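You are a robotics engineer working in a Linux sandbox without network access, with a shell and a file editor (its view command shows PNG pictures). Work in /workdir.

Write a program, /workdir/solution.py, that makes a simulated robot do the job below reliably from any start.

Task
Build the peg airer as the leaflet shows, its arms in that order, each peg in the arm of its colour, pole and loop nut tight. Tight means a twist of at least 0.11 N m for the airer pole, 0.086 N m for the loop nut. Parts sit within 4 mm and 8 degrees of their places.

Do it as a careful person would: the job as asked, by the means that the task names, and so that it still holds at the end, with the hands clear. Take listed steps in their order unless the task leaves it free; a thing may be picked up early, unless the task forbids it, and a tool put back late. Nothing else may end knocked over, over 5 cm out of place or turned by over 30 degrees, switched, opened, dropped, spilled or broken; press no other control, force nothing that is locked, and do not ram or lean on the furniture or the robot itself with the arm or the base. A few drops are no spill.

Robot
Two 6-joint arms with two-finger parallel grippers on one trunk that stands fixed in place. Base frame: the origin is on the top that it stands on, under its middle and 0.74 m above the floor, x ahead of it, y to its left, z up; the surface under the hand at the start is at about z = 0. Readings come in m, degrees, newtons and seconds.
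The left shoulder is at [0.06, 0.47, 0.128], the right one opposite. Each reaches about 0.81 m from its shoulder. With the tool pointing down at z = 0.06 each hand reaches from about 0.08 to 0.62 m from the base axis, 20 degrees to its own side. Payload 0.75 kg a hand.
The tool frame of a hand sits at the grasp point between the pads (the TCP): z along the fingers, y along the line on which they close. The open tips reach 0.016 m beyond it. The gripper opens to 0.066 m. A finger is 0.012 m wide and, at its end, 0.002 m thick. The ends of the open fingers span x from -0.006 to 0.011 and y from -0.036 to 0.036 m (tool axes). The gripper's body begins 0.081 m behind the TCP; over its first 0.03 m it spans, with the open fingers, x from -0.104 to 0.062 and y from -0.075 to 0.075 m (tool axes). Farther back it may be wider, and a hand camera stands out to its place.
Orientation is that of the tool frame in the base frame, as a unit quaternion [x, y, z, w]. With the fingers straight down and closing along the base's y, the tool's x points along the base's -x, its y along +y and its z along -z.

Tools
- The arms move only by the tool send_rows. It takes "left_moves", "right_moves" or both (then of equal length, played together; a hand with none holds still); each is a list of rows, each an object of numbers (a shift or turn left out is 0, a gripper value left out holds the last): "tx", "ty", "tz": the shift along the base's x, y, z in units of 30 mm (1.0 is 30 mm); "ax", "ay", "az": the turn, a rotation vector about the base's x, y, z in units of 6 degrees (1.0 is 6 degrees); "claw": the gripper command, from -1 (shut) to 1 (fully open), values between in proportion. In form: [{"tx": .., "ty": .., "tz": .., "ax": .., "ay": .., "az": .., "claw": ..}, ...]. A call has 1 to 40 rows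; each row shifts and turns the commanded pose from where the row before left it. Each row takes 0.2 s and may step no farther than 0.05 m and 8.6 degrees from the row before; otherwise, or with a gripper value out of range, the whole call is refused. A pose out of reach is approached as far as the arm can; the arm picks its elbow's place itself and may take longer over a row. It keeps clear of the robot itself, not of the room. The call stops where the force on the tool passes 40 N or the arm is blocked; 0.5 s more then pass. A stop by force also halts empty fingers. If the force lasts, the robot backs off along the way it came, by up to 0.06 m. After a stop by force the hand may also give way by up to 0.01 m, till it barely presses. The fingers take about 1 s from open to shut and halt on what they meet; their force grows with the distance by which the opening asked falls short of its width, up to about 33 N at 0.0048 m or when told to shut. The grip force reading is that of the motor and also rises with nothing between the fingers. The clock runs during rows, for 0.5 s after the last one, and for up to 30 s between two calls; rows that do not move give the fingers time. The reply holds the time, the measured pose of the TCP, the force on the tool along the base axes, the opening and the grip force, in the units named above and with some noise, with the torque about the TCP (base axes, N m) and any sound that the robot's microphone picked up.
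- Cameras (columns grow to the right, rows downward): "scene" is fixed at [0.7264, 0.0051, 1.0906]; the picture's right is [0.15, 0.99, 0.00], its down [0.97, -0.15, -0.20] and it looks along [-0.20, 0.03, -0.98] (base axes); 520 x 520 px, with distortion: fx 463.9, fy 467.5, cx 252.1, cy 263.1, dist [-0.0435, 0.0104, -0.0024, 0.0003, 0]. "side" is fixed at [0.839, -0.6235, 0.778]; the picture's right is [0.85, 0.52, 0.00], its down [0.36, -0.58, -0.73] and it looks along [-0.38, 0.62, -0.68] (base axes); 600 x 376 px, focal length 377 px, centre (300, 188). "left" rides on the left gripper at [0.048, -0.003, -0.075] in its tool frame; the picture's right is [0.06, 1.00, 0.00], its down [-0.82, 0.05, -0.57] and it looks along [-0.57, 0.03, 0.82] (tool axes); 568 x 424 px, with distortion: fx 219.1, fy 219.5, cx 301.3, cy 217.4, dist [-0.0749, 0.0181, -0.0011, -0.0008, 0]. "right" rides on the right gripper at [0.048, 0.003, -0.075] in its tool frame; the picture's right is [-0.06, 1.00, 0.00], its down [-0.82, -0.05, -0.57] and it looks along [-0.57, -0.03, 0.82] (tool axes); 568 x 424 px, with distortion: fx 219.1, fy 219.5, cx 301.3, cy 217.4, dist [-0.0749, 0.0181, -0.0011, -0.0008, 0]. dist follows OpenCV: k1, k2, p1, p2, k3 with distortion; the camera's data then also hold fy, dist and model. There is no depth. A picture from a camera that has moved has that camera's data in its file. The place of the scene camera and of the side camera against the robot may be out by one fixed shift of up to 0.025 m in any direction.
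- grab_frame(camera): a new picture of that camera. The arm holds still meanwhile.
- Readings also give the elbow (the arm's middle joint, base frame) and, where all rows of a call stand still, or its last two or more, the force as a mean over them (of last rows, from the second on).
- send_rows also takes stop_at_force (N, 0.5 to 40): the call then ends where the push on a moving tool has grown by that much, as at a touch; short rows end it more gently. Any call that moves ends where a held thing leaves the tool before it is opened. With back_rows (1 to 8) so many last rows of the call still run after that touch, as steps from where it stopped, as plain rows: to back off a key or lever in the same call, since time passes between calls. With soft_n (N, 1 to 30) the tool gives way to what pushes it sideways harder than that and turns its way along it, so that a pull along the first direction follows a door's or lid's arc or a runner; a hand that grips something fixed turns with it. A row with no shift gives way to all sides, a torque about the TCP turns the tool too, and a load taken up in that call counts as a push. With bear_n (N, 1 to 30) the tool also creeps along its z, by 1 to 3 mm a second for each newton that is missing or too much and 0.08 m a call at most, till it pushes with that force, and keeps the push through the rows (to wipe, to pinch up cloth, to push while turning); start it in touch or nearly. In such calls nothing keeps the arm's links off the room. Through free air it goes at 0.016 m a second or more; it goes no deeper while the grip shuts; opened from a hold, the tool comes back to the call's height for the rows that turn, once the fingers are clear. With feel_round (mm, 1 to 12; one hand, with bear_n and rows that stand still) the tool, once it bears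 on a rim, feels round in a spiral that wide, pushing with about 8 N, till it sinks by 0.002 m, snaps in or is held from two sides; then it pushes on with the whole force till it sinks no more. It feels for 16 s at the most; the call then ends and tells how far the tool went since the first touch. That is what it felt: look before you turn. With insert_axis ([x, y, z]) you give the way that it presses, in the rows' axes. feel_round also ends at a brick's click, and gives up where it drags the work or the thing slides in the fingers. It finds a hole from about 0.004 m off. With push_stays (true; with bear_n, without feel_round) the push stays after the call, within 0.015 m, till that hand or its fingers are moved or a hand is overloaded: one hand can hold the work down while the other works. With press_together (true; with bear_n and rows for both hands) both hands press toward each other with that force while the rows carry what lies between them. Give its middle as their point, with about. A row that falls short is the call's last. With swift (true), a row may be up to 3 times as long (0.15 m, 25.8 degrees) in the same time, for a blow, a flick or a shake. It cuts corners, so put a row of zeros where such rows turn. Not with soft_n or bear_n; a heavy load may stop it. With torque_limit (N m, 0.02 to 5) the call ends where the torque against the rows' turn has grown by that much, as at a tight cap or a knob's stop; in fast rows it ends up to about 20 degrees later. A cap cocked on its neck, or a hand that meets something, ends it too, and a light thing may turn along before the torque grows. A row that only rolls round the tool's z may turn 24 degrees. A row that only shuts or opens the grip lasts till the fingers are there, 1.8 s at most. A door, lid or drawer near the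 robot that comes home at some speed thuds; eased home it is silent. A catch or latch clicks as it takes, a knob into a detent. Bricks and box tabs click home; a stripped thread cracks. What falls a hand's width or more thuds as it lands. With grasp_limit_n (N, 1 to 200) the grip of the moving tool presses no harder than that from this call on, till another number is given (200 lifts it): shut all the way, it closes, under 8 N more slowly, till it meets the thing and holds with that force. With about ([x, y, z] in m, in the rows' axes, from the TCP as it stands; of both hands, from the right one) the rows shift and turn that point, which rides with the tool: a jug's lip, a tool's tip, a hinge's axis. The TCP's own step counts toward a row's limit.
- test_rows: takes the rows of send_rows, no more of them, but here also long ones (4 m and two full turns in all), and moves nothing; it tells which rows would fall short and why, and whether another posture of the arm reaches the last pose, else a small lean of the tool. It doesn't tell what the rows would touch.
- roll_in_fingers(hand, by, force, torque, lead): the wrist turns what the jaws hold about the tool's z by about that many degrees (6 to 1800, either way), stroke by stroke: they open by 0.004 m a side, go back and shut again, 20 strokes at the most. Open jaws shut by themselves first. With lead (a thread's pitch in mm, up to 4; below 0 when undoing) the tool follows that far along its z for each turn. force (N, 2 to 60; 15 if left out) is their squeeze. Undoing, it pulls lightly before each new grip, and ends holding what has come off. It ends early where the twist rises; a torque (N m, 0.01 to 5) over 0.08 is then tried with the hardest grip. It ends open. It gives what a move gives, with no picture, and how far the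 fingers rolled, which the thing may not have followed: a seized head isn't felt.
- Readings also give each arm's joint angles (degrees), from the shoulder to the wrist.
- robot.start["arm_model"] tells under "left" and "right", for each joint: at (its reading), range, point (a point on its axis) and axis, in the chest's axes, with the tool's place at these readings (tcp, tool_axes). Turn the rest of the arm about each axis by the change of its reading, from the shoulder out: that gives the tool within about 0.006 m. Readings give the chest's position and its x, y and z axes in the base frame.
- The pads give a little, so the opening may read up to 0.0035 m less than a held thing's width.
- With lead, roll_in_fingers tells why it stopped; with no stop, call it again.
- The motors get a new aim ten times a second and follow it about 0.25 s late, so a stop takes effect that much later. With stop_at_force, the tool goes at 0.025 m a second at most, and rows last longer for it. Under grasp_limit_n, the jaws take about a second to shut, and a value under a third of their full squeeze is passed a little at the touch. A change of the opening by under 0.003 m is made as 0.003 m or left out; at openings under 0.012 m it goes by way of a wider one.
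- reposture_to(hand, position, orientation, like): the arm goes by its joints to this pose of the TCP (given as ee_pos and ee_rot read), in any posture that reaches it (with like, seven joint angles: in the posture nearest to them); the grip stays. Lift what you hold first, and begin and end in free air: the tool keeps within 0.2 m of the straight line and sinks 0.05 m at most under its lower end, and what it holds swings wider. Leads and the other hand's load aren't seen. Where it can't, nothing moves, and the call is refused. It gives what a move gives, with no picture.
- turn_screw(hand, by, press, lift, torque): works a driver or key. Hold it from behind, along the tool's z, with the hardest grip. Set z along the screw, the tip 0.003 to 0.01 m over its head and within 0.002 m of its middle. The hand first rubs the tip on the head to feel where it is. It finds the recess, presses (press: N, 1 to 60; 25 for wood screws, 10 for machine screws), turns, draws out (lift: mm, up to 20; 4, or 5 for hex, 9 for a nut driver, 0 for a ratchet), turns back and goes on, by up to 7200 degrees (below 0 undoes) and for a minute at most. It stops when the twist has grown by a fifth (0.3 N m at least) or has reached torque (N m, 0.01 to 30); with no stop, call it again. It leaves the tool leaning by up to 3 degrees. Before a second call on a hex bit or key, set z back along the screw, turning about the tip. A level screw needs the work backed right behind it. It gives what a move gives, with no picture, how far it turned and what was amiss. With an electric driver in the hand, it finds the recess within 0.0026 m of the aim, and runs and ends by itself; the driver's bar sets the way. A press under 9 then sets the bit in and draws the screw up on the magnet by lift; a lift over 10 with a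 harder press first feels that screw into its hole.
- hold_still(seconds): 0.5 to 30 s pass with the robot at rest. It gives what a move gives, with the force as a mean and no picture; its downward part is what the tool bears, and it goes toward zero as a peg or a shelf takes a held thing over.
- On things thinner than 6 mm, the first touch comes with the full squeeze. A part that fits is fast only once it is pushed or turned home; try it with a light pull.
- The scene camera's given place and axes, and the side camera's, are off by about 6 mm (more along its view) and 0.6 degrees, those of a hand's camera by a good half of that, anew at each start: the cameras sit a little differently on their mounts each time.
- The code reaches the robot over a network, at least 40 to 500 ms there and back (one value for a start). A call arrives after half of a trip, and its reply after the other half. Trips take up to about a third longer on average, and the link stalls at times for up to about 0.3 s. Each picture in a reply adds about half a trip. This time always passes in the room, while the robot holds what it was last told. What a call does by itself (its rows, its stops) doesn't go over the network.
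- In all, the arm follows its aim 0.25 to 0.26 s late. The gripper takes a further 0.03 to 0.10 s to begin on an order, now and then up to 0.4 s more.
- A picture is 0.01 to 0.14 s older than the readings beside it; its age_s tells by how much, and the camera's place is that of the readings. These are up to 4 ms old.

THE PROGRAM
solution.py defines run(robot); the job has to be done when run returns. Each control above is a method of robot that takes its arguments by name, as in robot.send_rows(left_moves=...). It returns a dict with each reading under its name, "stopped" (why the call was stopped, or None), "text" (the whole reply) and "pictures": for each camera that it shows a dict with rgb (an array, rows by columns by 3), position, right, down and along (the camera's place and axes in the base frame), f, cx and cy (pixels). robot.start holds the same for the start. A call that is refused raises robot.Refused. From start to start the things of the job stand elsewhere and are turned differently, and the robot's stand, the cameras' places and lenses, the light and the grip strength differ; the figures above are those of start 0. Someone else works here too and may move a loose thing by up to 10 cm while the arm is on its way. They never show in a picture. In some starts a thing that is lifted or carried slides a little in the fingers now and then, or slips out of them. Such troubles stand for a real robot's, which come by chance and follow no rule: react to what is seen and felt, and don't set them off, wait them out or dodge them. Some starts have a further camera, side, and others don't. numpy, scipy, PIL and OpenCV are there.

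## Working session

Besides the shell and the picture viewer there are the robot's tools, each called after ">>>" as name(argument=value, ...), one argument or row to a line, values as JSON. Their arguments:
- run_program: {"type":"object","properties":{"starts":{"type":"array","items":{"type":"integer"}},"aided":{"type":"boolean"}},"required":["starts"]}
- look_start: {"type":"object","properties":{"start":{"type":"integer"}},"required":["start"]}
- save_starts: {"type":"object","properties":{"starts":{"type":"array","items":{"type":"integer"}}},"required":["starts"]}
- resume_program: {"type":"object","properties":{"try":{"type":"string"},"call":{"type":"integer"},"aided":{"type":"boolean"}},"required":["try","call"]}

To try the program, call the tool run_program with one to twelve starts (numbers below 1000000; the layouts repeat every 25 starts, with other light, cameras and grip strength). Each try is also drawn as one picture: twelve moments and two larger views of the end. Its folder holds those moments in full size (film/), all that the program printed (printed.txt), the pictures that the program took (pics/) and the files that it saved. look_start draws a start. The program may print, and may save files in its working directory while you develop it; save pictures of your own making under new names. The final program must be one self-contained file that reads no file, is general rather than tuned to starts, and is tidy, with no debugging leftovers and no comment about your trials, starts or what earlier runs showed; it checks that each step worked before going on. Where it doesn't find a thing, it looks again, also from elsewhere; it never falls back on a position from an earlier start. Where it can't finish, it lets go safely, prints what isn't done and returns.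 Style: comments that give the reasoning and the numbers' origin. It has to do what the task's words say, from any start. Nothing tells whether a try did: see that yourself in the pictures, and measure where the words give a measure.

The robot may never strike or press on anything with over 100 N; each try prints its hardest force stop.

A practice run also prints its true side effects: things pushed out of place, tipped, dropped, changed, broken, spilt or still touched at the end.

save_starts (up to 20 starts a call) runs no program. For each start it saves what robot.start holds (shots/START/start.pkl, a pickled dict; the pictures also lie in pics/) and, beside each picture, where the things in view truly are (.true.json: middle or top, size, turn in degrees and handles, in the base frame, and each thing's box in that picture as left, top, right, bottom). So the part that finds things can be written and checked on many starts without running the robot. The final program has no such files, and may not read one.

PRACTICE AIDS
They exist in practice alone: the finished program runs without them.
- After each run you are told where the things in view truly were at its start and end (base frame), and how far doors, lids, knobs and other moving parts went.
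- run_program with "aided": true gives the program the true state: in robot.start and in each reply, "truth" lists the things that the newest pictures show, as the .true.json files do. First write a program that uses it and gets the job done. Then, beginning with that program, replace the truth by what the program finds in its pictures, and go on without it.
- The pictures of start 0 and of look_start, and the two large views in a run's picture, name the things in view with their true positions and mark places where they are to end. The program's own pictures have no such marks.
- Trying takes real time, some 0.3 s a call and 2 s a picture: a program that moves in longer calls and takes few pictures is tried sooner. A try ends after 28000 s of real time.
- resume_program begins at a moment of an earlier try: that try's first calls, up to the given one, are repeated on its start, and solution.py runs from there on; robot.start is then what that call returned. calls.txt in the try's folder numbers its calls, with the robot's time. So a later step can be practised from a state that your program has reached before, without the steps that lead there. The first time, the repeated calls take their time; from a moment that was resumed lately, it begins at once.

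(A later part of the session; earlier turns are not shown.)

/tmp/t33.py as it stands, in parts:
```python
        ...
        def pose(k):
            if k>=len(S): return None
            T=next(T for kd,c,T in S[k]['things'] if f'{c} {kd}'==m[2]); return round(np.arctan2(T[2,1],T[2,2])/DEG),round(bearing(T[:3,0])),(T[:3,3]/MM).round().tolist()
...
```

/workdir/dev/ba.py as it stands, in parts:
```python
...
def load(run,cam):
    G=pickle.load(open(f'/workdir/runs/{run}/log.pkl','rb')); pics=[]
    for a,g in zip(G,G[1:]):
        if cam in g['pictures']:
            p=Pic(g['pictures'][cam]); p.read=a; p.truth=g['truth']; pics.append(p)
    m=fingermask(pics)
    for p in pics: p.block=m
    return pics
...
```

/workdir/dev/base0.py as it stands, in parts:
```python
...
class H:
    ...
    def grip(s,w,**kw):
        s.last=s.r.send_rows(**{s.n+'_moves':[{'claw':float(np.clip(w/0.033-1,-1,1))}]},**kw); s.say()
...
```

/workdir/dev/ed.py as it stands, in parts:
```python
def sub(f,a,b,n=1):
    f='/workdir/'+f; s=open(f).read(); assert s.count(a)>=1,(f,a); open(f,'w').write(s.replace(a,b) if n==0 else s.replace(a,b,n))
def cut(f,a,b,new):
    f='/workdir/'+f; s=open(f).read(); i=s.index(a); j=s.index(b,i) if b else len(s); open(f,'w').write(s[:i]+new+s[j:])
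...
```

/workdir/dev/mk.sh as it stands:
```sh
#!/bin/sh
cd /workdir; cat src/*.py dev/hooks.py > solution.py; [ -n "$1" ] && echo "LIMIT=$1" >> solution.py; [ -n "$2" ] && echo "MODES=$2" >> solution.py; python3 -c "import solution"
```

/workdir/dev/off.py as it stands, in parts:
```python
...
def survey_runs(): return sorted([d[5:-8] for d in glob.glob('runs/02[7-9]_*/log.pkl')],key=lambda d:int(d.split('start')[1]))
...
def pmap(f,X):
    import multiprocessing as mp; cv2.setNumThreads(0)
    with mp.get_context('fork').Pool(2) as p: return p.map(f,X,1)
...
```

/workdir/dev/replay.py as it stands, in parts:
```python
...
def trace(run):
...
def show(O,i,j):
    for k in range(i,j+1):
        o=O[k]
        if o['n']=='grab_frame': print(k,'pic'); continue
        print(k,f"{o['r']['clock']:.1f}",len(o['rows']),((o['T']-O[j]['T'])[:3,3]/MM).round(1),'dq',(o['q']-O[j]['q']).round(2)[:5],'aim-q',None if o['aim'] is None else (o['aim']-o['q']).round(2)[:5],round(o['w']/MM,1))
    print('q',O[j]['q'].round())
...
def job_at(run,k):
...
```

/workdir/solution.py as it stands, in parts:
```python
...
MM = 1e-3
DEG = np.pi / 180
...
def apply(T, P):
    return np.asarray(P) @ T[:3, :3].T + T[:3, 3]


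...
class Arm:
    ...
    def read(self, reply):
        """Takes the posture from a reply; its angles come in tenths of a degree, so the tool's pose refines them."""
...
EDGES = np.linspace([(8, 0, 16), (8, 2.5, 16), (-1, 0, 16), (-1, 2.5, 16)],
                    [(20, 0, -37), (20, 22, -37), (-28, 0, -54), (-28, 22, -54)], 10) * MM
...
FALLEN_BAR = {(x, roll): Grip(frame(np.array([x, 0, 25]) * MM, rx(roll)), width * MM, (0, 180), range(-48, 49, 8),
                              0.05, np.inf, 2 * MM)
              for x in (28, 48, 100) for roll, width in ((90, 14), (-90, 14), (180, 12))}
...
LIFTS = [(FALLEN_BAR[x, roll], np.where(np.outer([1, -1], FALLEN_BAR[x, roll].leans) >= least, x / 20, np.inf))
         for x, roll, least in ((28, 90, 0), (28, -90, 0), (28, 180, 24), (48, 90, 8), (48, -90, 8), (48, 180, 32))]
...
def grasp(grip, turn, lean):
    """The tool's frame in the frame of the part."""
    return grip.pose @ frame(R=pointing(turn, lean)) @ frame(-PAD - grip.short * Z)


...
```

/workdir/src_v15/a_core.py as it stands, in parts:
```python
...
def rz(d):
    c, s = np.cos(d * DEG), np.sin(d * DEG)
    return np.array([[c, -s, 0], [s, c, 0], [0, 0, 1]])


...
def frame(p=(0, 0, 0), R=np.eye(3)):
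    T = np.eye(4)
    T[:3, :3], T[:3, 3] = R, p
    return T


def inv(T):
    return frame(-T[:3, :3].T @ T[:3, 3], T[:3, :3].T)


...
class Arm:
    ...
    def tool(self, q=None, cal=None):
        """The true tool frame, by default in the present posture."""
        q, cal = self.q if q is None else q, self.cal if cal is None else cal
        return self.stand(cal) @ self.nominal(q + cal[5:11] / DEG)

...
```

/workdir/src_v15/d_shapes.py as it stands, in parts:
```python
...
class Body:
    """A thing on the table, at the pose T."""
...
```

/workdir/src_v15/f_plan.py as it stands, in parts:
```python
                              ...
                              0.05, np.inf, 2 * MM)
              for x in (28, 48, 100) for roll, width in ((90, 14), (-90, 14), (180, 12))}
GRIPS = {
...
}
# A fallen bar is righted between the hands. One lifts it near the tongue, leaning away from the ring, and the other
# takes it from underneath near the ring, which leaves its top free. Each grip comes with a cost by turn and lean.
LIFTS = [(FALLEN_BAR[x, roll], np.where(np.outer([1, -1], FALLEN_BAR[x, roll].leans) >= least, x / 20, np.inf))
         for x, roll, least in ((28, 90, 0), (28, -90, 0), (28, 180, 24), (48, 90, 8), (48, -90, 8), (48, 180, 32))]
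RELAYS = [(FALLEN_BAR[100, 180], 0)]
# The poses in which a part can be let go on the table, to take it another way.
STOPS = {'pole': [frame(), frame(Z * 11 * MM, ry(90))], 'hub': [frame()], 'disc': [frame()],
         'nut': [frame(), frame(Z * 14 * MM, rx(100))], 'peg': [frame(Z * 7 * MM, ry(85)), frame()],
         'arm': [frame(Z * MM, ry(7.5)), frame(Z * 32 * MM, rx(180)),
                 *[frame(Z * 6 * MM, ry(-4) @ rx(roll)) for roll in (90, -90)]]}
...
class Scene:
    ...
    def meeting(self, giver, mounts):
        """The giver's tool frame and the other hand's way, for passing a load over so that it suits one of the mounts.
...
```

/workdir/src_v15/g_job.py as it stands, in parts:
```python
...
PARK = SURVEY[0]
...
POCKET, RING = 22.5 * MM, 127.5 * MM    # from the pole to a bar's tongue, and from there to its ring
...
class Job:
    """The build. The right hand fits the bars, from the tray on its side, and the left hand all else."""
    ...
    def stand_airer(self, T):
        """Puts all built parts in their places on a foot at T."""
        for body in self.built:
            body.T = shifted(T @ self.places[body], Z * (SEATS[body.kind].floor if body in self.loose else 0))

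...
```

View /workdir/v/a.png

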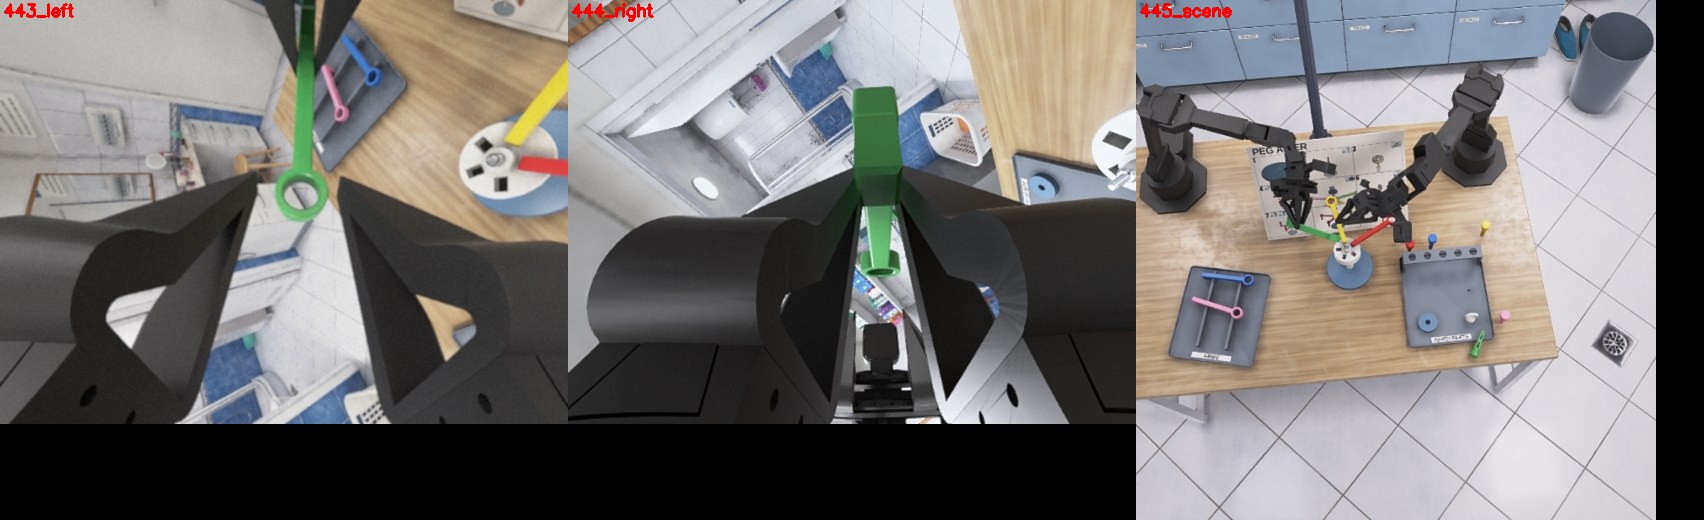

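```bash
cd /workdir && md5sum solution.py && cat > /tmp/t73.py <<'EOF'
exec(open('/workdir/dev/off.py').read())
g=FALLEN_BAR[100,180]
E=np.concatenate(np.linspace(EDGES[0],EDGES[-1],200))[::2]
for t in g.turns:
    print(t,[(l,round(float((lambda P:P[(P[:,2]>.018)&(P[:,2]<.032),0].max())(apply(grasp(g,t,l),E))/MM))) for l in g.leans])
L=Rotation.from_quat([-0.137, 0.869, -0.475, 0.031]).as_matrix(); R=Rotation.from_quat([-0.448, 0.665, -0.291, 0.522]).as_matrix()
print('angle between hands',np.arccos(L[:,2]@R[:,2])/DEG, L[:,1]@R[:,1])
print([ (g.pose[0,3],c[0],) for g,c in LIFTS][2])
EOF
python3 /tmp/t73.py; grep -n "RESTS" -A8 src/e_find.py | head -24
```

```text
c477ca5bed2a9574f94f2249eb0c5892  solution.py
0 [(-48, 133), (-40, 124), (-32, 119), (-24, 115), (-16, 112), (-8, 110), (0, 109), (8, 107), (16, 106), (24, 106), (32, 106), (40, 106), (48, 106)]
180 [(-48, 107), (-40, 107), (-32, 107), (-24, 107), (-16, 106), (-8, 107), (0, 108), (8, 109), (16, 111), (24, 113), (32, 115), (40, 119), (48, 125)]
angle between hands 74.56926862835608 0.9929188834565541
(np.float64(0.028), array([inf, inf, inf, inf, inf, inf, inf, inf, inf, 1.4, 1.4, 1.4, 1.4]))
8:RESTS = {
9-    'foot': [(frame(), [0], 0)],
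10-    'pole': [(frame(Z * 4 * MM), [0], 0.3), (frame(Z * 13 * MM, ry(90)), range(0, 360, 8), 3),
11-             (frame(Z * 13 * MM, ry(55)), range(0, 360, 10), 8), (frame(Z * 9 * MM, ry(25)), range(0, 360, 20), 8)],
12-    'hub': [(frame(Z * 4 * MM), range(0, 72, 9), 0.3)],
13-    'disc': [(frame(Z * 4 * MM), [0], 0.3)],
14-    'nut': [(frame(Z * 4 * MM), range(0, 180, 20), 0.3), (frame(Z * 16 * MM, rx(100)), range(0, 360, 15), 8)],
15-    'arm': [(frame(Z * 6 * MM), range(0, 360, 6), 0.5), (frame(Z * MM, ry(7.5)), range(0, 360, 6), 4),
16-            (frame(Z * 9 * MM, ry(-4) @ rx(90)), range(0, 360, 6), 4),
--
98:    for fallen, (pose, turns, tilt) in enumerate(RESTS[body.kind]):
99-        filters, n = slices(body, pose)
100-        turners = [cv2.getRotationMatrix2D((n, n), turn, 1) for turn in turns]
101-        scores = np.array([sum(cv2.filter2D(layer(h), -1, cv2.warpAffine(level, M, level.shape),
102-                                            borderType=cv2.BORDER_REPLICATE) for h, level in filters) for M in turners])
103-        top = max(top, scores.max())
104-        for _ in range(3):
105-            k, i, j = np.unravel_index(scores.argmax(), scores.shape)
106-            if scores[k, i, j] >= 0.6 * top:
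```

```bash
cd /workdir && cat > /tmp/e4.py <<'EOF'
exec(open('/workdir/dev/ed.py').read())
sub(F,"for x in (28, 48, 100) for roll","for x in (28, 48, 88, 100) for roll")
cut(F,"# A fallen bar is righted between the hands.","# The poses in which a part can be let go",
'''# A fallen bar is righted between the hands. One lifts it near the tongue, leaning away from the ring, and the other
# takes it from underneath near the ring, which leaves its top free. Each grip comes with a cost by turn and lean; the
# least lean away from the ring leaves room for the second hand, or keeps its fingers 4 mm short of the ring.
LIFTS, RELAYS = [
    [(FALLEN_BAR[x, roll], np.where(np.outer([1, -1], FALLEN_BAR[x, roll].leans) >= least, cost, np.inf))
     for x, roll, least, cost in grips]
    for grips in ([(28, 90, 0, 1.4), (28, -90, 0, 1.4), (28, 180, 24, 1.4),
                   (48, 90, 8, 2.4), (48, -90, 8, 2.4), (48, 180, 32, 2.4)], [(100, 180, 0, 0), (88, 180, -32, 0)])]
''')
EOF
python3 /tmp/e4.py; cat > /tmp/t74drop.py <<'EOF'
exec(open('/workdir/dev/dry.py').read())
note=lambda *a:0
def case(a):
    global J
    k,i,j=a; g=LIFTS[k][0]; run=survey_runs()[17]
    class R: start=pickle.load(open(f'runs/{run}/log.pkl','rb'))[0]
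    J=Job(R); t0=time.time(); S=J.scene
    for a in J.arms: a.sag=np.zeros(6); a.q=a.aim=PARK.copy()
    W=pickle.load(open(f'cache/{run}.world','rb')); J.leaflet=Body(*W[0]); J.places.update({p:frame(R=rz(72*k))@frame([o,0,h]) for P,o,h in ((J.bars,POCKET,.116),) for k,p in enumerate(P)})
    S.things=[J.leaflet,J.foot,J.hub,J.pole,*J.bars]; J.built+=[J.pole,J.hub,*J.bars[:4]]; J.stand_airer(frame([.4,.06,0],rz(265-288)))
    b=J.bars[4]; r=J.right; r.load,r.grip,r.held=b,g,inv(grasp(g,g.turns[i],g.leans[j])); b.T=r.tool()@r.held
    s=f'{k} x{g.pose[0,3]} t{g.turns[i]} l{g.leans[j]}: '
    try: T,w=S.meeting(r,RELAYS); s+=f'{w.cost:.1f} x{w.grip.pose[0,3]} t{w.grip.turns[w.turn]} l{w.grip.leans[w.lean]}'
    except Trouble as e: s+='FAIL'
    print(s,f'{time.time()-t0:.0f}s',flush=True)
C=[]
for k,(g,c) in enumerate(LIFTS):
    for i in (0,1):
        js=sorted(np.flatnonzero(c[i]<np.inf),key=lambda j:abs(g.leans[j])); C+=[(k,i,j) for j in (js if k%3==2 else js[:1])]
pmap(case,C)
EOF
timeout 560 python3 /tmp/t74drop.py | sort
```

```text
0 x0.028 t0 l0: 2.2 x0.088 t0 l-24 3s
0 x0.028 t180 l0: 0.9 x0.088 t0 l-24 3s
1 x0.028 t0 l0: 1.9 x0.088 t0 l-24 3s
1 x0.028 t180 l0: 1.0 x0.088 t0 l-24 3s
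2 x0.028 t0 l24: FAIL 2s
2 x0.028 t0 l32: 3.2 x0.088 t0 l-32 2s
2 x0.028 t0 l40: 1.3 x0.088 t0 l-32 2s
2 x0.028 t0 l48: 0.7 x0.088 t0 l-24 2s
2 x0.028 t180 l-24: 1.8 x0.088 t0 l-32 2s
2 x0.028 t180 l-32: 1.3 x0.088 t0 l-24 2s
2 x0.028 t180 l-40: 0.8 x0.088 t0 l-24 2s
2 x0.028 t180 l-48: 0.8 x0.088 t0 l-24 1s
3 x0.048 t0 l8: 2.3 x0.088 t0 l-32 4s
3 x0.048 t180 l-8: 1.5 x0.088 t0 l-32 4s
4 x0.048 t0 l8: 2.2 x0.088 t0 l-32 3s
4 x0.048 t180 l-8: 1.4 x0.088 t0 l-32 3s
5 x0.048 t0 l32: FAIL 2s
5 x0.048 t0 l40: 2.5 x0.088 t0 l-32 2s
5 x0.048 t0 l48: 1.3 x0.088 t0 l-32 2s
5 x0.048 t180 l-32: 2.5 x0.088 t0 l-32 2s
5 x0.048 t180 l-40: 1.5 x0.088 t0 l-32 2s
5 x0.048 t180 l-48: 0.9 x0.088 t0 l-24 1s
```

```bash
cd /workdir && cat > /tmp/e5.py <<'EOF'
exec(open('/workdir/dev/ed.py').read())
sub(F,"for x in (28, 48, 88, 100) for roll","for x in (28, 48, 76, 88) for roll")
sub(F,"[(100, 180, 0, 0), (88, 180, -32, 0)]","[(88, 180, -32, 0), (76, 180, -48, 1)]")
EOF
python3 /tmp/e5.py; timeout 200 python3 /tmp/t74drop.py | sort | grep -v "x0.088"; sed -n 15,22p src/e_find.py; timeout 300 python3 dev/drydrop.py arm 4243 10 | cut -c1-300
```

```text
2 x0.028 t0 l24: 4.2 x0.076 t0 l-48 2s
2 x0.028 t0 l32: 2.7 x0.076 t0 l-48 2s
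5 x0.048 t0 l32: 3.3 x0.076 t0 l-48 2s
    'arm': [(frame(Z * 6 * MM), range(0, 360, 6), 0.5), (frame(Z * MM, ry(7.5)), range(0, 360, 6), 4),
            (frame(Z * 9 * MM, ry(-4) @ rx(90)), range(0, 360, 6), 4),
            (frame(Z * 9 * MM, ry(-4) @ rx(-90)), range(0, 360, 6), 4),
            (frame(Z * 34 * MM, rx(180)), range(0, 360, 6), 4)],
    'peg': [(frame(Z * 2 * MM), [0], 0.5), (frame(Z * 8 * MM, ry(85)), range(0, 360, 15), 8),
            (frame(Z * 78 * MM, rx(180)), [0], 0.5), (frame(Z * 82 * MM, ry(85)), range(0, 360, 15), 8)],
    'parts tray': [(frame(), range(-90, 90, 5), 0), (frame(), range(90, 270, 5), 0)],
    'arm tray': [(frame(), range(-90, 90, 5), 0)],
0 121 blue arm r4 at [ 320. -293.] h0.024 d0.31 t10 OK ['direct  3.97 -24 (0.008, False) inf False', 'meet right 1.85 [  74.   15.   80.  -75.   67. -154.] -32 88.0', 'meet left 2.6 [-44.  18.  59. -26.  57.  13.] -18 13.0']
1 111 green arm r2 at [ 479. -258.] h0.004 d0.47 t17 OK ['via blue arm [ 420. -145.    1.] 0.99 7.65 -26 0.01 0 False', 'direct  5.18 0 (0.008, False) inf False', 'meet right 1.99 [ 46.   8.  83.  31.  42. -11.] -24 88.0', 'meet left 2.67 [-50.  16.  62.  -9.  51.   7.] -22 13.0']
2 120 yellow arm r4 at [ 334. -170.] h0 d0.41 t33 OK ['direct  6.02 24 (0.008, False) inf True', 'meet right 4.13 [ 47.   7.  77.   7.  49. -51.] -48 76.0', 'meet left 2.78 [-43.  20.  61. -38.  58.  52.] -26 13.0']
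3 120 red arm r3 at [ 515. -343.] h0.004 d0.47 t29 OK ['via green arm [ 340. -111.    1.] 0.99 9.85 -22 0.01 0 False', 'via pink arm [ 440. -125.    1.] 0.99 8.89 -26 0.01 0 False', 'via yellow arm [ 320. -251.    1.] 0.99 8.94 -22 0.01 0 False', 'direct  5.52 0 (0.008, False) inf False', 'meet righ
4 117 pink arm r4 at [ 471. -251.] h0.024 d0.47 t9 OK ['direct  2.65 -24 (0.008, False) inf False', 'meet right 1.83 [  71.   15.   80.  -69.   69. -156.] -32 88.0', 'meet left 2.98 [-40.  15.  73. -55.  49.  78.] -26 13.0']
5 116 pink arm r2 at [ 472. -240.] h0.024 d0.47 t10 OK ['direct  3.54 -24 (0.008, False) inf False', 'meet right 0.87 [  66.   11.   73.  -29.   53. -106.] -8 88.0', 'meet left 2.94 [-44.  14.  73. -41.  42.  11.] -22 13.0']
6 110 green arm r4 at [ 551. -246.] h0.024 d0.54 t10 OK ['direct  3.32 32 (0.008, False) inf False', 'meet right 2.73 [ 46.   5.  84.  16.  38. -57.] -48 76.0', 'meet left 2.62 [-41.  20.  60. -43.  60.  62.] -22 13.0']
7 123 blue arm r3 at [ 365. -244.] h0.004 d0.38 t10 OK ['direct  3.25 0 (0.008, False) inf False', 'meet right 2.18 [  47.   11.   75.    6.   34. -117.] 32 88.0', 'meet left 2.67 [-38.  16.  75. -67.  51. -97.] -22 13.0']
8 117 yellow arm r4 at [ 412. -379.] h0.024 d0.36 t9 OK ['direct  2.43 -24 (0.008, False) inf False', 'meet right 1.83 [  71.   15.   80.  -69.   69. -156.] -32 88.0', 'meet left 2.78 [-40.  15.  73. -55.  49.  78.] -26 13.0']
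9 109 pink arm r2 at [ 489. -219.] h0.024 d0.50 t11 OK ['direct  4.14 0 (0.008, False) inf False', 'meet right 1.06 [ 37.  20.  67.  45.  74. 134.] -24 88.0', 'meet left 3.45 [-40.  16.  72. -58.  51.  84.] -30 13.0']
```

```bash
cd /workdir && grep -h TROUBLE runs/05[012]_*/log.txt | cut -d' ' -f5- | sed -E 's/(red|yellow|green|blue|pink) //' | sort | uniq -c | sort -rn; sh dev/mk.sh 3400 "{(0.467,-0.015):None,(0.492,0.029):None,(0.475,0.002):{'arm':[1,0,1,0,1,0,1,0,1]},(0.445,0.028):{'arm':[1,0,1,0,1,0,1,0,1]},'else':{'hub':[1],'nut':[1],'disc':[1],'peg':[0,1,0,0,1,0,0,1]}}"
```

```text
     15 the fingers missed the peg
     13 the peg is nowhere to be seen
      6 the peg is not where it was
      6 the foot cannot be brought within reach of both hands
      5 the white nut cannot be picked up
      5 the arm did not go in
      4 the peg has swung in the fingers
      4 the arm left the fingers
      3 the slate foot left the fingers
      3 the left arm was stopped
      3 the arm cannot be placed as it is held
      2 the left hand is held up
      1 the white nut is not in its place
      1 the white hub left the fingers
      1 the right arm was stopped
      1 the peg did not go in
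      1 the left arm cannot follow a line
      1 the arm has swung in the fingers
      1 the airer is not where it was
```

>>> run_program(
  starts=[666,661,662,668,682,698],
  aided=true,
)

```text
start 666: the program ran to its end; ended at 1734 s after 1053 calls; force stops 0; side effects: none; picture: runs/055_start666/film.png
truly, at the start (base frame, m): airer foot middle [0.492, 0.029, 0.016], turned 120.0 degrees; airer hub middle [0.498, 0.26, 0.023], turned 90.0 degrees; red airer arm middle [0.576, -0.33, 0.022], turned 77.0 degrees; red swivel peg middle [0.364, 0.233, 0.038], turned -15.0 degrees; yellow airer arm middle [0.444, -0.3, 0.022], turned 77.0 degrees; yellow swivel peg middle [0.328, 0.456, 0.038], turned 47.0 degrees; green airer arm middle [0.532, -0.32, 0.022], turned 77.0 degrees; green swivel peg middle [0.654, 0.39, 0.016], turned 61.0 degrees; blue airer arm middle [0.4, -0.291, 0.022], turned 77.0 degrees; blue swivel peg middle [0.354, 0.298, 0.038], turned 57.0 degrees; pink airer arm middle [0.488, -0.31, 0.022], turned 77.0 degrees; pink swivel peg middle [0.597, 0.464, 0.038], turned 151.0 degrees; clamp disc middle [0.58, 0.26, 0.01], turned 90.0 degrees; airer pole middle [0.495, 0.39, 0.08], turned 90.0 degrees; loop nut middle [0.58, 0.38, 0.029], turned 90.0 degrees; airer leaflet middle [0.18, 0.029, 0.133], turned 92.0 degrees
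truly, at the end (base frame, m): airer foot middle [0.394, 0.06, 0.016], turned 114.0 degrees; airer hub middle [0.394, 0.06, 0.129], turned 71.0 degrees; red airer arm middle [0.48, 0.031, 0.132], turned -19.0 degrees; red swivel peg middle [0.536, 0.011, 0.122], turned 3.0 degrees; yellow airer arm middle [0.45, 0.131, 0.132], turned 52.0 degrees; yellow swivel peg middle [0.487, 0.179, 0.122], turned 2.0 degrees; green airer arm middle [0.344, 0.134, 0.132], turned 124.0 degrees; green swivel peg middle [0.31, 0.184, 0.122], turned -50.0 degrees; blue airer arm middle [0.308, 0.035, 0.132], turned -164.0 degrees; blue swivel peg middle [0.25, 0.018, 0.123], turned -73.0 degrees; pink airer arm middle [0.392, -0.03, 0.132], turned -92.0 degrees; pink swivel peg middle [0.39, -0.09, 0.122], turned 33.0 degrees; clamp disc middle [0.394, 0.061, 0.154], turned -17.0 degrees; airer pole middle [0.394, 0.06, 0.096], turned 113.0 degrees; loop nut middle [0.394, 0.06, 0.185], turned -158.0 degrees; airer parts tray middle [0.507, 0.315, 0.037], turned 90.0 degrees
The white pole is screwed down with 0.32 N m.
The white nut is screwed down with 0.28 N m.
['TROUBLE the white hub left the fingers', 'TROUBLE the left hand is held up']

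start 661: the program ran to its end; ended at 1988 s after 1041 calls; force stops 0; side effects: none; picture: runs/055_start661/film.png
truly, at the start (base frame, m): airer foot middle [0.467, -0.015, 0.016], turned 80.0 degrees; airer hub middle [0.498, 0.26, 0.023], turned 90.0 degrees; red airer arm middle [0.557, -0.379, 0.022], turned 73.0 degrees; red swivel peg middle [0.376, 0.143, 0.038], turned 118.0 degrees; yellow airer arm middle [0.428, -0.34, 0.022], turned 73.0 degrees; yellow swivel peg middle [0.599, 0.156, 0.038], turned -158.0 degrees; green airer arm middle [0.514, -0.366, 0.022], turned 73.0 degrees; green swivel peg middle [0.683, 0.206, 0.038], turned 10.0 degrees; blue airer arm middle [0.384, -0.327, 0.022], turned 73.0 degrees; blue swivel peg middle [0.603, 0.47, 0.038], turned -52.0 degrees; pink airer arm middle [0.471, -0.353, 0.022], turned 73.0 degrees; pink swivel peg middle [0.667, 0.247, 0.009], turned -112.0 degrees; clamp disc middle [0.58, 0.26, 0.01], turned 90.0 degrees; airer pole middle [0.495, 0.39, 0.08], turned 90.0 degrees; loop nut middle [0.58, 0.38, 0.029], turned 90.0 degrees; airer leaflet middle [0.176, -0.026, 0.133], turned 95.0 degrees
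truly, at the end (base frame, m): airer foot middle [0.384, 0.053, 0.016], turned 88.0 degrees; airer hub middle [0.384, 0.053, 0.129], turned 141.0 degrees; red airer arm middle [0.468, 0.021, 0.132], turned -21.0 degrees; red swivel peg middle [0.524, -0.001, 0.122], turned -140.0 degrees; yellow airer arm middle [0.441, 0.123, 0.132], turned 50.0 degrees; yellow swivel peg middle [0.479, 0.169, 0.122], turned -145.0 degrees; green airer arm middle [0.334, 0.128, 0.132], turned 124.0 degrees; green swivel peg middle [0.3, 0.178, 0.123], turned -24.0 degrees; blue airer arm middle [0.297, 0.03, 0.132], turned -165.0 degrees; blue swivel peg middle [0.239, 0.014, 0.122], turned 177.0 degrees; pink airer arm middle [0.38, -0.037, 0.132], turned -93.0 degrees; pink swivel peg middle [0.377, -0.097, 0.122], turned 145.0 degrees; clamp disc middle [0.384, 0.053, 0.154], turned 45.0 degrees; airer pole middle [0.384, 0.053, 0.096], turned -32.0 degrees; loop nut middle [0.384, 0.053, 0.185], turned -143.0 degrees; airer arm tray middle [0.481, -0.36, 0.012], turned 73.0 degrees
The white pole is screwed down with 0.33 N m.
The white nut is screwed down with 0.33 N m.
[]

start 662: the program ran to its end; ended at 726 s after 326 calls; force stops 0; side effects: none; picture: runs/055_start662/film.png
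truly, at the start (base frame, m): airer foot middle [0.475, 0.002, 0.016], turned 98.0 degrees; airer hub middle [0.498, 0.26, 0.023], turned 90.0 degrees; red airer arm middle [0.582, -0.32, 0.022], turned 82.0 degrees; red swivel peg middle [0.63, 0.185, 0.038], turned 67.0 degrees; yellow airer arm middle [0.448, -0.301, 0.022], turned 82.0 degrees; yellow swivel peg middle [0.579, 0.472, 0.038], turned -60.0 degrees; green airer arm middle [0.537, -0.314, 0.022], turned 82.0 degrees; green swivel peg middle [0.445, 0.17, 0.038], turned 105.0 degrees; blue airer arm middle [0.404, -0.294, 0.022], turned 82.0 degrees; blue swivel peg middle [0.415, 0.479, 0.038], turned 98.0 degrees; pink airer arm middle [0.493, -0.307, 0.022], turned 82.0 degrees; pink swivel peg middle [0.581, 0.173, 0.038], turned -150.0 degrees; clamp disc middle [0.58, 0.26, 0.01], turned 90.0 degrees; airer pole middle [0.495, 0.39, 0.08], turned 90.0 degrees; loop nut middle [0.58, 0.38, 0.029], turned 90.0 degrees; airer leaflet middle [0.176, 0.02, 0.133], turned 89.0 degrees
truly, at the end (base frame, m): airer foot middle [0.388, 0.057, 0.016], turned 101.0 degrees; airer hub middle [0.389, 0.057, 0.129], turned -138.0 degrees; red airer arm middle [0.605, -0.325, 0.02], turned 85.0 degrees; red swivel peg middle [0.63, 0.185, 0.038], turned 67.0 degrees; yellow airer arm middle [0.429, -0.296, 0.022], turned 82.0 degrees; yellow swivel peg middle [0.579, 0.472, 0.038], turned -60.0 degrees; green airer arm middle [0.518, -0.309, 0.022], turned 81.0 degrees; green swivel peg middle [0.406, 0.278, 0.048], turned 145.0 degrees; blue airer arm middle [0.385, -0.289, 0.022], turned 81.0 degrees; blue swivel peg middle [0.415, 0.479, 0.038], turned 98.0 degrees; pink airer arm middle [0.474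, -0.303, 0.022], turned 81.0 degrees; pink swivel peg middle [0.581, 0.173, 0.038], turned -150.0 degrees; clamp disc middle [0.579, 0.261, 0.01], turned 90.0 degrees; airer pole middle [0.388, 0.057, 0.096], turned -6.0 degrees; loop nut middle [0.579, 0.381, 0.029], turned 90.0 degrees; airer parts tray middle [0.509, 0.32, 0.037], turned 90.0 degrees
The white pole is screwed down with 0.33 N m.
Stopped, because the red arm cannot be picked up.
Not done: the red arm is not fitted.
Not done: the yellow arm is not fitted.
Not done: the green arm is not fitted.
Not done: the blue arm is not fitted.
Not done: the pink arm is not fitted.
Not done: the slate disc is not fitted.
Not done: the white nut is not fitted.
Not done: the red peg is not fitted.
Not done: the yellow peg is not fitted.
Not done: the green peg is not fitted.
Not done: the blue peg is not fitted.
Not done: the pink peg is not fitted.
['TROUBLE the red arm left the fingers', 'TROUBLE the fingers missed the red arm', 'TROUBLE the fingers missed the red arm', 'TROUBLE the fingers missed the red arm']

start 668: the program ran to its end; ended at 662 s after 320 calls; force stops 0; side effects: none; picture: runs/055_start668/film.png
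truly, at the start (base frame, m): airer foot middle [0.445, 0.028, 0.016], turned 104.0 degrees; airer hub middle [0.512, 0.248, 0.023], turned 94.0 degrees; red airer arm middle [0.583, -0.302, 0.022], turned 103.0 degrees; red swivel peg middle [0.327, 0.371, 0.038], turned -64.0 degrees; yellow airer arm middle [0.451, -0.332, 0.022], turned 103.0 degrees; yellow swivel peg middle [0.372, 0.238, 0.038], turned -116.0 degrees; green airer arm middle [0.539, -0.312, 0.022], turned 103.0 degrees; green swivel peg middle [0.658, 0.401, 0.038], turned 170.0 degrees; blue airer arm middle [0.407, -0.342, 0.022], turned 103.0 degrees; blue swivel peg middle [0.537, 0.482, 0.038], turned -116.0 degrees; pink airer arm middle [0.495, -0.322, 0.022], turned 103.0 degrees; pink swivel peg middle [0.628, 0.447, 0.038], turned 51.0 degrees; clamp disc middle [0.594, 0.254, 0.01], turned 94.0 degrees; airer pole middle [0.5, 0.378, 0.08], turned 94.0 degrees; loop nut middle [0.586, 0.374, 0.029], turned 94.0 degrees; airer arm tray middle [0.508, -0.323, 0.012], turned 103.0 degrees
truly, at the end (base frame, m): airer foot middle [0.369, 0.033, 0.016], turned 106.0 degrees; airer hub middle [0.369, 0.033, 0.129], turned -1.0 degrees; red airer arm middle [0.542, -0.138, 0.016], turned -1.0 degrees; red swivel peg middle [0.327, 0.371, 0.038], turned -64.0 degrees; yellow airer arm middle [0.451, -0.332, 0.022], turned 103.0 degrees; yellow swivel peg middle [0.372, 0.238, 0.038], turned -116.0 degrees; green airer arm middle [0.539, -0.312, 0.022], turned 103.0 degrees; green swivel peg middle [0.658, 0.401, 0.038], turned 170.0 degrees; blue airer arm middle [0.408, -0.342, 0.022], turned 103.0 degrees; blue swivel peg middle [0.537, 0.482, 0.038], turned -116.0 degrees;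 pink airer arm middle [0.495, -0.322, 0.022], turned 103.0 degrees; pink swivel peg middle [0.628, 0.447, 0.038], turned 51.0 degrees; clamp disc middle [0.594, 0.254, 0.01], turned 94.0 degrees; airer pole middle [0.369, 0.033, 0.096], turned -25.0 degrees; loop nut middle [0.586, 0.374, 0.029], turned 94.0 degrees; airer arm tray middle [0.508, -0.323, 0.012], turned 103.0 degrees
The white pole is screwed down with 0.27 N m.
Stopped, because the red arm left the fingers.
Not done: the red arm is not fitted.
Not done: the yellow arm is not fitted.
Not done: the green arm is not fitted.
Not done: the blue arm is not fitted.
Not done: the pink arm is not fitted.
Not done: the slate disc is not fitted.
Not done: the white nut is not fitted.
Not done: the red peg is not fitted.
Not done: the yellow peg is not fitted.
Not done: the green peg is not fitted.
Not done: the blue peg is not fitted.
Not done: the pink peg is not fitted.
['TROUBLE the red arm left the fingers', 'TROUBLE the red arm cannot be picked up', 'TROUBLE the right arm cannot follow a line', 'TROUBLE the red arm cannot be placed as it is held']

start 682: the program ran to its end; ended at 2831 s after 1219 calls; force stops 0; side effects: airer peg3 on the floor; picture: runs/055_start682/film.png
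truly, at the start (base frame, m): airer foot middle [0.493, -0.019, 0.016], turned 97.0 degrees; airer hub middle [0.507, 0.251, 0.023], turned 92.0 degrees; red airer arm middle [0.581, -0.33, 0.022], turned 75.0 degrees; red swivel peg middle [0.43, 0.501, 0.038], turned -171.0 degrees; yellow airer arm middle [0.45, -0.295, 0.022], turned 75.0 degrees; yellow swivel peg middle [0.376, 0.287, 0.038], turned 93.0 degrees; green airer arm middle [0.537, -0.318, 0.022], turned 75.0 degrees; green swivel peg middle [0.415, 0.308, 0.048], turned -74.0 degrees; blue airer arm middle [0.406, -0.284, 0.022], turned 75.0 degrees; blue swivel peg middle [0.377, 0.48, 0.038], turned -25.0 degrees; pink airer arm middle [0.493, -0.307, 0.022], turned 75.0 degrees; pink swivel peg middle [0.499, 0.468, 0.038], turned 110.0 degrees; clamp disc middle [0.589, 0.254, 0.01], turned 92.0 degrees; airer pole middle [0.499, 0.381, 0.08], turned 92.0 degrees; loop nut middle [0.584, 0.374, 0.029], turned 92.0 degrees; airer parts tray middle [0.517, 0.311, 0.037], turned 92.0 degrees
truly, at the end (base frame, m): airer foot middle [0.384, 0.049, 0.016], turned 94.0 degrees; airer hub middle [0.383, 0.049, 0.129], turned -149.0 degrees; red airer arm middle [0.466, 0.014, 0.132], turned -23.0 degrees; red swivel peg middle [0.521, -0.01, 0.132], turned -138.0 degrees; yellow airer arm middle [0.443, 0.116, 0.132], turned 48.0 degrees; yellow swivel peg middle [0.375, 0.287, 0.038], turned 93.0 degrees; green airer arm middle [0.338, 0.127, 0.132], turned 120.0 degrees; green swivel peg middle [0.308, 0.179, 0.133], turned -146.0 degrees; blue airer arm middle [0.296, 0.028, 0.132], turned -166.0 degrees; blue swivel peg middle [-0.167, 1.163, -0.731], turned 170.0 degrees; pink airer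 arm middle [0.377, -0.041, 0.132], turned -93.0 degrees; pink swivel peg middle [0.373, -0.101, 0.133], turned -45.0 degrees; clamp disc middle [0.384, 0.05, 0.154], turned -72.0 degrees; airer pole middle [0.384, 0.049, 0.096], turned 86.0 degrees; loop nut middle [0.384, 0.049, 0.185], turned 171.0 degrees; airer parts tray middle [0.514, 0.312, 0.037], turned 93.0 degrees
The white pole is screwed down with 0.30 N m.
The white nut is screwed down with 0.33 N m.
Stopped, because the blue peg is nowhere to be seen.
Not done: the red peg is not fast.
Not done: the yellow peg is not fitted.
Not done: the green peg is not fast.
Not done: the blue peg is not fitted.
Not done: the pink peg is not fast.
['TROUBLE the white pole did not go in', 'TROUBLE the white hub left the fingers', 'TROUBLE the slate disc left the fingers', 'TROUBLE the white nut left the fingers']

start 698: the program ran to its end; ended at 1919 s after 1117 calls; force stops 0; side effects: none; picture: runs/055_start698/film.png
truly, at the start (base frame, m): airer foot middle [0.464, -0.042, 0.016], turned 73.0 degrees; airer hub middle [0.485, 0.253, 0.023], turned 92.0 degrees; red airer arm middle [0.589, -0.304, 0.022], turned 84.0 degrees; red swivel peg middle [0.629, 0.152, 0.038], turned 157.0 degrees; yellow airer arm middle [0.455, -0.29, 0.022], turned 84.0 degrees; yellow swivel peg middle [0.319, 0.192, 0.038], turned -110.0 degrees; green airer arm middle [0.544, -0.3, 0.022], turned 84.0 degrees; green swivel peg middle [0.669, 0.224, 0.038], turned -38.0 degrees; blue airer arm middle [0.41, -0.286, 0.022], turned 84.0 degrees; blue swivel peg middle [0.339, 0.444, 0.038], turned -91.0 degrees; pink airer arm middle [0.5, -0.295, 0.022], turned 84.0 degrees; pink swivel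 peg middle [0.434, 0.446, 0.017], turned -78.0 degrees; clamp disc middle [0.567, 0.257, 0.01], turned 92.0 degrees; airer pole middle [0.477, 0.383, 0.08], turned 92.0 degrees; loop nut middle [0.562, 0.377, 0.029], turned 92.0 degrees; airer leaflet middle [0.172, 0.035, 0.133], turned 86.0 degrees
truly, at the end (base frame, m): airer foot middle [0.389, 0.053, 0.016], turned 70.0 degrees; airer hub middle [0.388, 0.053, 0.129], turned -157.0 degrees; red airer arm middle [0.466, 0.007, 0.132], turned -30.0 degrees; red swivel peg middle [0.517, -0.023, 0.123], turned 174.0 degrees; yellow airer arm middle [0.456, 0.112, 0.132], turned 41.0 degrees; yellow swivel peg middle [0.501, 0.152, 0.122], turned 64.0 degrees; green airer arm middle [0.354, 0.136, 0.132], turned 112.0 degrees; green swivel peg middle [0.332, 0.192, 0.122], turned 42.0 degrees; blue airer arm middle [0.299, 0.046, 0.132], turned -176.0 degrees; blue swivel peg middle [0.239, 0.041, 0.122], turned 165.0 degrees; pink airer arm middle [0.368, -0.035, 0.132], turned -103.0 degrees; pink swivel peg middle [0.354, -0.093, 0.122], turned -124.0 degrees; clamp disc middle [0.388, 0.053, 0.154], turned -37.0 degrees; airer pole middle [0.389, 0.053, 0.096], turned 115.0 degrees; loop nut middle [0.389, 0.053, 0.185], turned 77.0 degrees; airer parts tray middle [0.493, 0.313, 0.037], turned 92.0 degrees
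The white pole is screwed down with 0.30 N m.
The white nut is screwed down with 0.27 N m.
['TROUBLE the white hub left the fingers', 'TROUBLE the slate disc left the fingers', 'TROUBLE the white nut left the fingers', 'TROUBLE the green peg left the fingers']
```

```bash
cd /workdir; cp /tmp/final_v15.py solution.py; for r in 662 668; do echo == $r; awk '/INJECT/{f=1} f' runs/055_start$r/log.txt | grep -v "settle\|votes\|refit airer\|refit \(blue\|yellow\|green\|pink\|white\|slate\)" | cut -c1-190 | head -64; done
```

```text
== 662
420 c258 p44 INJECT slip 3
422 c259 p44 STOP injected 
424 c262 p44 TROUBLE the red arm left the fingers
424 c262 p44 mount red arm
424 c262 p44 SEARCH red arm | err [0.5, 1.1, -0.2] tilt 177/180
459 c273 p48 refit grey arm tray 0.65  409 [ 0.12 -0.56 0.05 -0.05 0.05 0.1 ] | err [0.6, -0.1, 0.0] tilt 0/0
459 c273 p48 refit grey parts tray 0.6  87 [-0.2 1.1 0. -0. -0. 0.2]
459 c273 p48 direct red arm 7.59 -32 (0.008, False) inf True
494 c276 p49 refit red arm 0.89  106 [ 0.3 -3.4 0. 2.1 1.5 0. ] | err [1.1, -2.7, 1.2] tilt 177/180
506 c283 p49 TROUBLE the fingers missed the red arm
510 c286 p49 mount red arm
510 c286 p49 direct red arm 7.33 24 (0.008, False) inf True
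534 c289 p50 refit red arm 0.81  79 [-8.4 3.2 0. -1.5 -0.9 -0.8] | err [0.0, -1.3, 0.2] tilt 178/180
534 c289 p50 direct red arm 9.01 24 (0.008, False) inf True
558 c291 p51 refit red arm 0.86  157 [ 0.1 2.1 0.4 -0.7 0.1 -0.1] | err [0.1, 0.9, 0.1] tilt 178/180
566 c294 p51 TROUBLE the fingers missed the red arm
570 c297 p51 mount red arm
570 c297 p51 direct red arm 9.21 48 (0.008, False) inf True
596 c300 p52 refit red arm 0.72  73 [-2.4 -0.3 0.1 0.2 0.5 -0.3] | err [0.1, 0.5, 0.3] tilt 179/180
605 c304 p52 TROUBLE the fingers missed the red arm
610 c307 p52 mount red arm
610 c307 p52 direct red arm 11.26 -24 (0.008, False) inf True
643 c311 p53 refit red arm 0.84  101 [-5.3 -2. 0. 2. -0. -0.1] | err [0.9, -2.9, 1.8] tilt 177/180
643 c311 p53 TROUBLE the red arm cannot be picked up
643 c311 p53 mount red arm
643 c311 p53 SEARCH red arm | err [0.4, 1.5, -0.1] tilt 178/180
685 c322 p57 refit grey arm tray 0.61  412 [-18.4 4.5 0.5 0. 0.3 -0.5] | err [1.3, -0.8, 0.5] tilt 0/0
685 c322 p57 REVIEW pink arm False | err [0.2, 1.1, 0.6] tilt 0/0
685 c322 p57 refit grey parts tray 0.59  89 [ 0.08 0.15 -0.01 0.01 -0.01 0.25]
685 c322 p57 TROUBLE the red arm cannot be picked up
== 668
395 c223 p39 INJECT slip 4
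398 c224 p39 STOP injected 
401 c227 p39 TROUBLE the red arm left the fingers
401 c227 p39 mount red arm
401 c227 p39 SEARCH red arm | err [0.7, -1.1, -3.5] tilt 1/10
437 c238 p43 refit grey arm tray 0.76  377 [-0.16 -0.21 0.56 -0.08 0.01 0.13] | err [0.5, -1.0, 0.6] tilt 0/0
437 c238 p43 refit grey parts tray 0.83  154 [ 1.1 2.1 0.1 0.1 0. -0.6]
437 c238 p43 TROUBLE the red arm cannot be picked up
437 c238 p43 mount red arm
437 c238 p43 SEARCH red arm | err [0.7, -1.0, -3.3] tilt 1/10
475 c248 p47 refit grey arm tray 0.76  381 [ 0.22 -0.21 0.45 0.02 -0.03 -0.13] | err [0.7, -1.2, 1.0] tilt 0/0
475 c248 p47 refit grey parts tray 0.87  161 [ 0.34 0.88 0.15 0.19 0.08 -0.08]
475 c248 p47 direct red arm 8.74 -6 (0.008, False) 4 False
484 c250 p48 refit red arm 0.6  95 [-3.1 -2.5 -0. -0. -0. -2.5] | err [-1.4, -3.6, -3.4] tilt 1/10
489 c253 p48 grip red arm 10.8
502 c258 p49 refit red arm 0.4  65 [-0.9 0.4 0.1 0.1 2.5 0.6] | err [-0.1, 1.0, -0.0] tilt 3/18
502 c258 p49 refit red arm 0.64 [34, -13, -11, -11, -4, 20, -6, -7, -8] 71 [-2.3 -1. 0. -0.2 10. -0.7] | err [-0.8, 1.1, -4.2] tilt 13/18
502 c258 p49 line [ 54. 36.4 43.6 0.5 94.7 141.5] [ 55.2 40.5 36.9 -2.4 100.4 142.3] [ 56.3 45.8 28.1 -5.2 107.2 142.6] None
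502 c258 p49 TROUBLE the right arm cannot follow a line
506 c260 p49 mount red arm
506 c260 p49 TROUBLE the red arm cannot be placed as it is held
506 c260 p49 INJECT slip 4
518 c261 p49 SOUND thud
518 c261 p49 STOP injected 
521 c264 p49 TROUBLE the red arm left the fingers
521 c264 p49 mount red arm
521 c264 p49 SEARCH red arm | err [-0.3, -0.5, 1.0] tilt 93/90
544 c273 p53 refit grey arm tray 0.83  158 [ 1.2 -0.7 -0.1 0. 0.1 -0.1] | err [1.9, -1.9, 0.9] tilt 0/0
544 c273 p53 refit grey parts tray 0.82  470 [ 1.4 -0.4 0.1 0.1 0.1 0.4]
544 c273 p53 refit red peg 0.89  184 [ 0.8 -1. -0.1 0. -0. 0. ] | err [0.8, -1.2, 0.1] tilt 0/0
544 c273 p53 direct red arm 4.5 0 (0.008, False) inf False
564 c276 p54 refit red arm 0.8  54 [-0.1 -0.2 -0.1 -0.3 -1.2 -0.2] | err [-0.4, -0.6, 0.1] tilt 93/90
574 c283 p54 grip red arm 12.7
578 c285 p54 meet right 1.01 [37.8 26.2 51.8 42. 58.7 22.2] -24 88.0
586 c287 p55 refit red arm 0.84  27 [ 0.04 -0.02 -0.09 -0.01 0.53 -0.12] | err [1.4, 0.5, -0.2] tilt 146/147
594 c289 p56 refit red arm 0.87  105 [ 0. 0.2 4.1 -0.1 -0.9 -0.1] | err [0.7, 2.2, 3.1] tilt 147/147
605 c297 p56 grip red arm 10.8
610 c300 p56 meet left 5.06 [-38.5 15.9 71.5 -61.5 49.5 80.5] -34 13.0
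625 c303 p57 refit red arm 0.77  66 [ 0.6 0.2 0.8 0.1 -1.1 -0.2] | err [1.2, 0.4, -0.4] tilt 89/91
625 c303 p57 refit red arm 0.83  66 [-0.02 0.02 0.08 0.01 -0.2 -0.01] | err [1.2, 0.4, -0.4] tilt 89/91
631 c305 p58 refit red arm 0.88  105 [-1.6 1.1 2.3 -0.1 -2.3 -0.3] | err [0.7, -4.1, -1.7] tilt 91/91
637 c309 p58 grip red arm 10.8
646 c312 p58 INJECT slip 10
650 c313 p58 STOP injected 
652 c316 p58 TROUBLE the red arm left the fingers
```

```bash
cd /workdir && cat > /tmp/t75.py <<'EOF'
exec(open('/workdir/dev/replay.py').read())
O=trace('055_start662'); show(O,276,283); show(O,291,294); show(O,300,304)
note_fit=lambda *a:0
J,v=job_at('055_start662',49); b=J.bars[0]; print((inv(J.trays[1].T)@b.T).round(3), J.trays[1].T[:3,3])
EOF
python3 /tmp/t75.py | cut -c1-150; grep -n "'arm tray'" -A4 src/d_shapes.py; grep -n "^def tray" -A12 src/d_shapes.py; python3 dev/pics.py 055_start662 - 0.9 3 46 49 50 51 52 53
```

```text
276 pic
277 494.9 1 [-2.   4.1 50.1] dq [ 1.1  -4.48 -2.53 -3.79  4.53] aim-q [-0.02 -0.46 -0.42  0.15 -0.14] 28.1
278 496.9 7 [ 2.  -0.2  0.4] dq [ 0.25  0.62 -1.68 -1.32  0.99] aim-q [-0.14 -0.41  0.39  0.7  -0.37] 28.1
279 497.8 2 [ 2.  -0.6  0.2] dq [ 0.09  0.64 -1.48 -0.82  0.88] aim-q [ 0.08 -0.71  0.74  0.27 -0.49] 28.1
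280 498.8 2 [ 1.7 -0.9  0. ] dq [-0.07  0.4  -0.8  -0.19  0.39] aim-q [ 0.31 -0.78  0.65 -0.29 -0.28] 27.8
281 499.8 2 [ 1.6 -0.9  0.1] dq [-0.08  0.33 -0.67 -0.11  0.29] aim-q [ 0.41 -0.97  1.02 -0.3  -0.41] 27.6
282 500.8 2 [ 0.8 -0.9  0.1] dq [-0.08  0.03 -0.08  0.01 -0.11] aim-q [ 0.49 -0.92  0.91 -0.35 -0.24] 27.0
283 506.3 1 [0. 0. 0.] dq [0. 0. 0. 0. 0.] aim-q [ 0.41 -0.89  0.83 -0.34 -0.35] 16.6
q [-3. 46. 66. 39. 67. 79.]
291 pic
292 558.9 1 [-1.4 -2.5 45.9] dq [-0.52 -3.39 -2.68 -0.3   5.62] aim-q [ 0.18 -0.21 -0.39  0.1   0.  ] 27.6
293 560.7 6 [-0.5 -0.1  0.2] dq [-0.08 -0.    0.    0.18  0.19] aim-q [ 0.25 -0.37  0.1  -0.02 -0.4 ] 27.6
294 566.2 1 [0. 0. 0.] dq [0. 0. 0. 0. 0.] aim-q [ 0.17 -0.37  0.1   0.15 -0.21] 16.9
q [  2.  43.  67.  28.  65. -92.]
300 pic
301 596.9 1 [-0.  -1.4 49.1] dq [-0.08 -4.01 -2.76 -2.42  4.65] aim-q [ 0.06 -0.27 -0.07  0.35  0.1 ] 27.8
302 598.9 7 [-0.5 -1.   0.2] dq [-0.   -0.01 -0.31 -0.7   0.32] aim-q [ 0.17 -0.18  0.06  0.23 -0.3 ] 27.8
303 599.9 2 [-0.8 -0.6  0.2] dq [-0.02 -0.02 -0.12 -0.38  0.31] aim-q [ 0.21 -0.32  0.18 -0.03 -0.39] 27.8
304 605.4 1 [0. 0. 0.] dq [0. 0. 0. 0. 0.] aim-q [ 0.18 -0.35  0.06 -0.42 -0.08] 16.6
q [  -6.   46.   71.   54.   69. -112.]
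[[-0.078  0.996  0.042  0.121]
 [ 0.997  0.078  0.016 -0.065]
 [ 0.012  0.043 -0.999  0.035]
 [ 0.     0.     0.     1.   ]] [ 0.4983 -0.3176  0.    ]
142:    'arm tray': ([Block((-135, -120, 0), (135, 120, 4))] + rim(135, 120),
143-                 [Block((-122, y, 0), (100, y + 8, 24)) for y in (-44, 36)]),
144-    'canopy': ([Round(165, 134, 160), Round(157, 83, 134, bore=143), Round(68, 0, 20), Round(20, 20, 210)], []),
145-    'berth': ([Round(25, 0, 88)], []),
146-    'leaflet': ([Block((-210, 0, -8), (210, 303, 0))], []),
```

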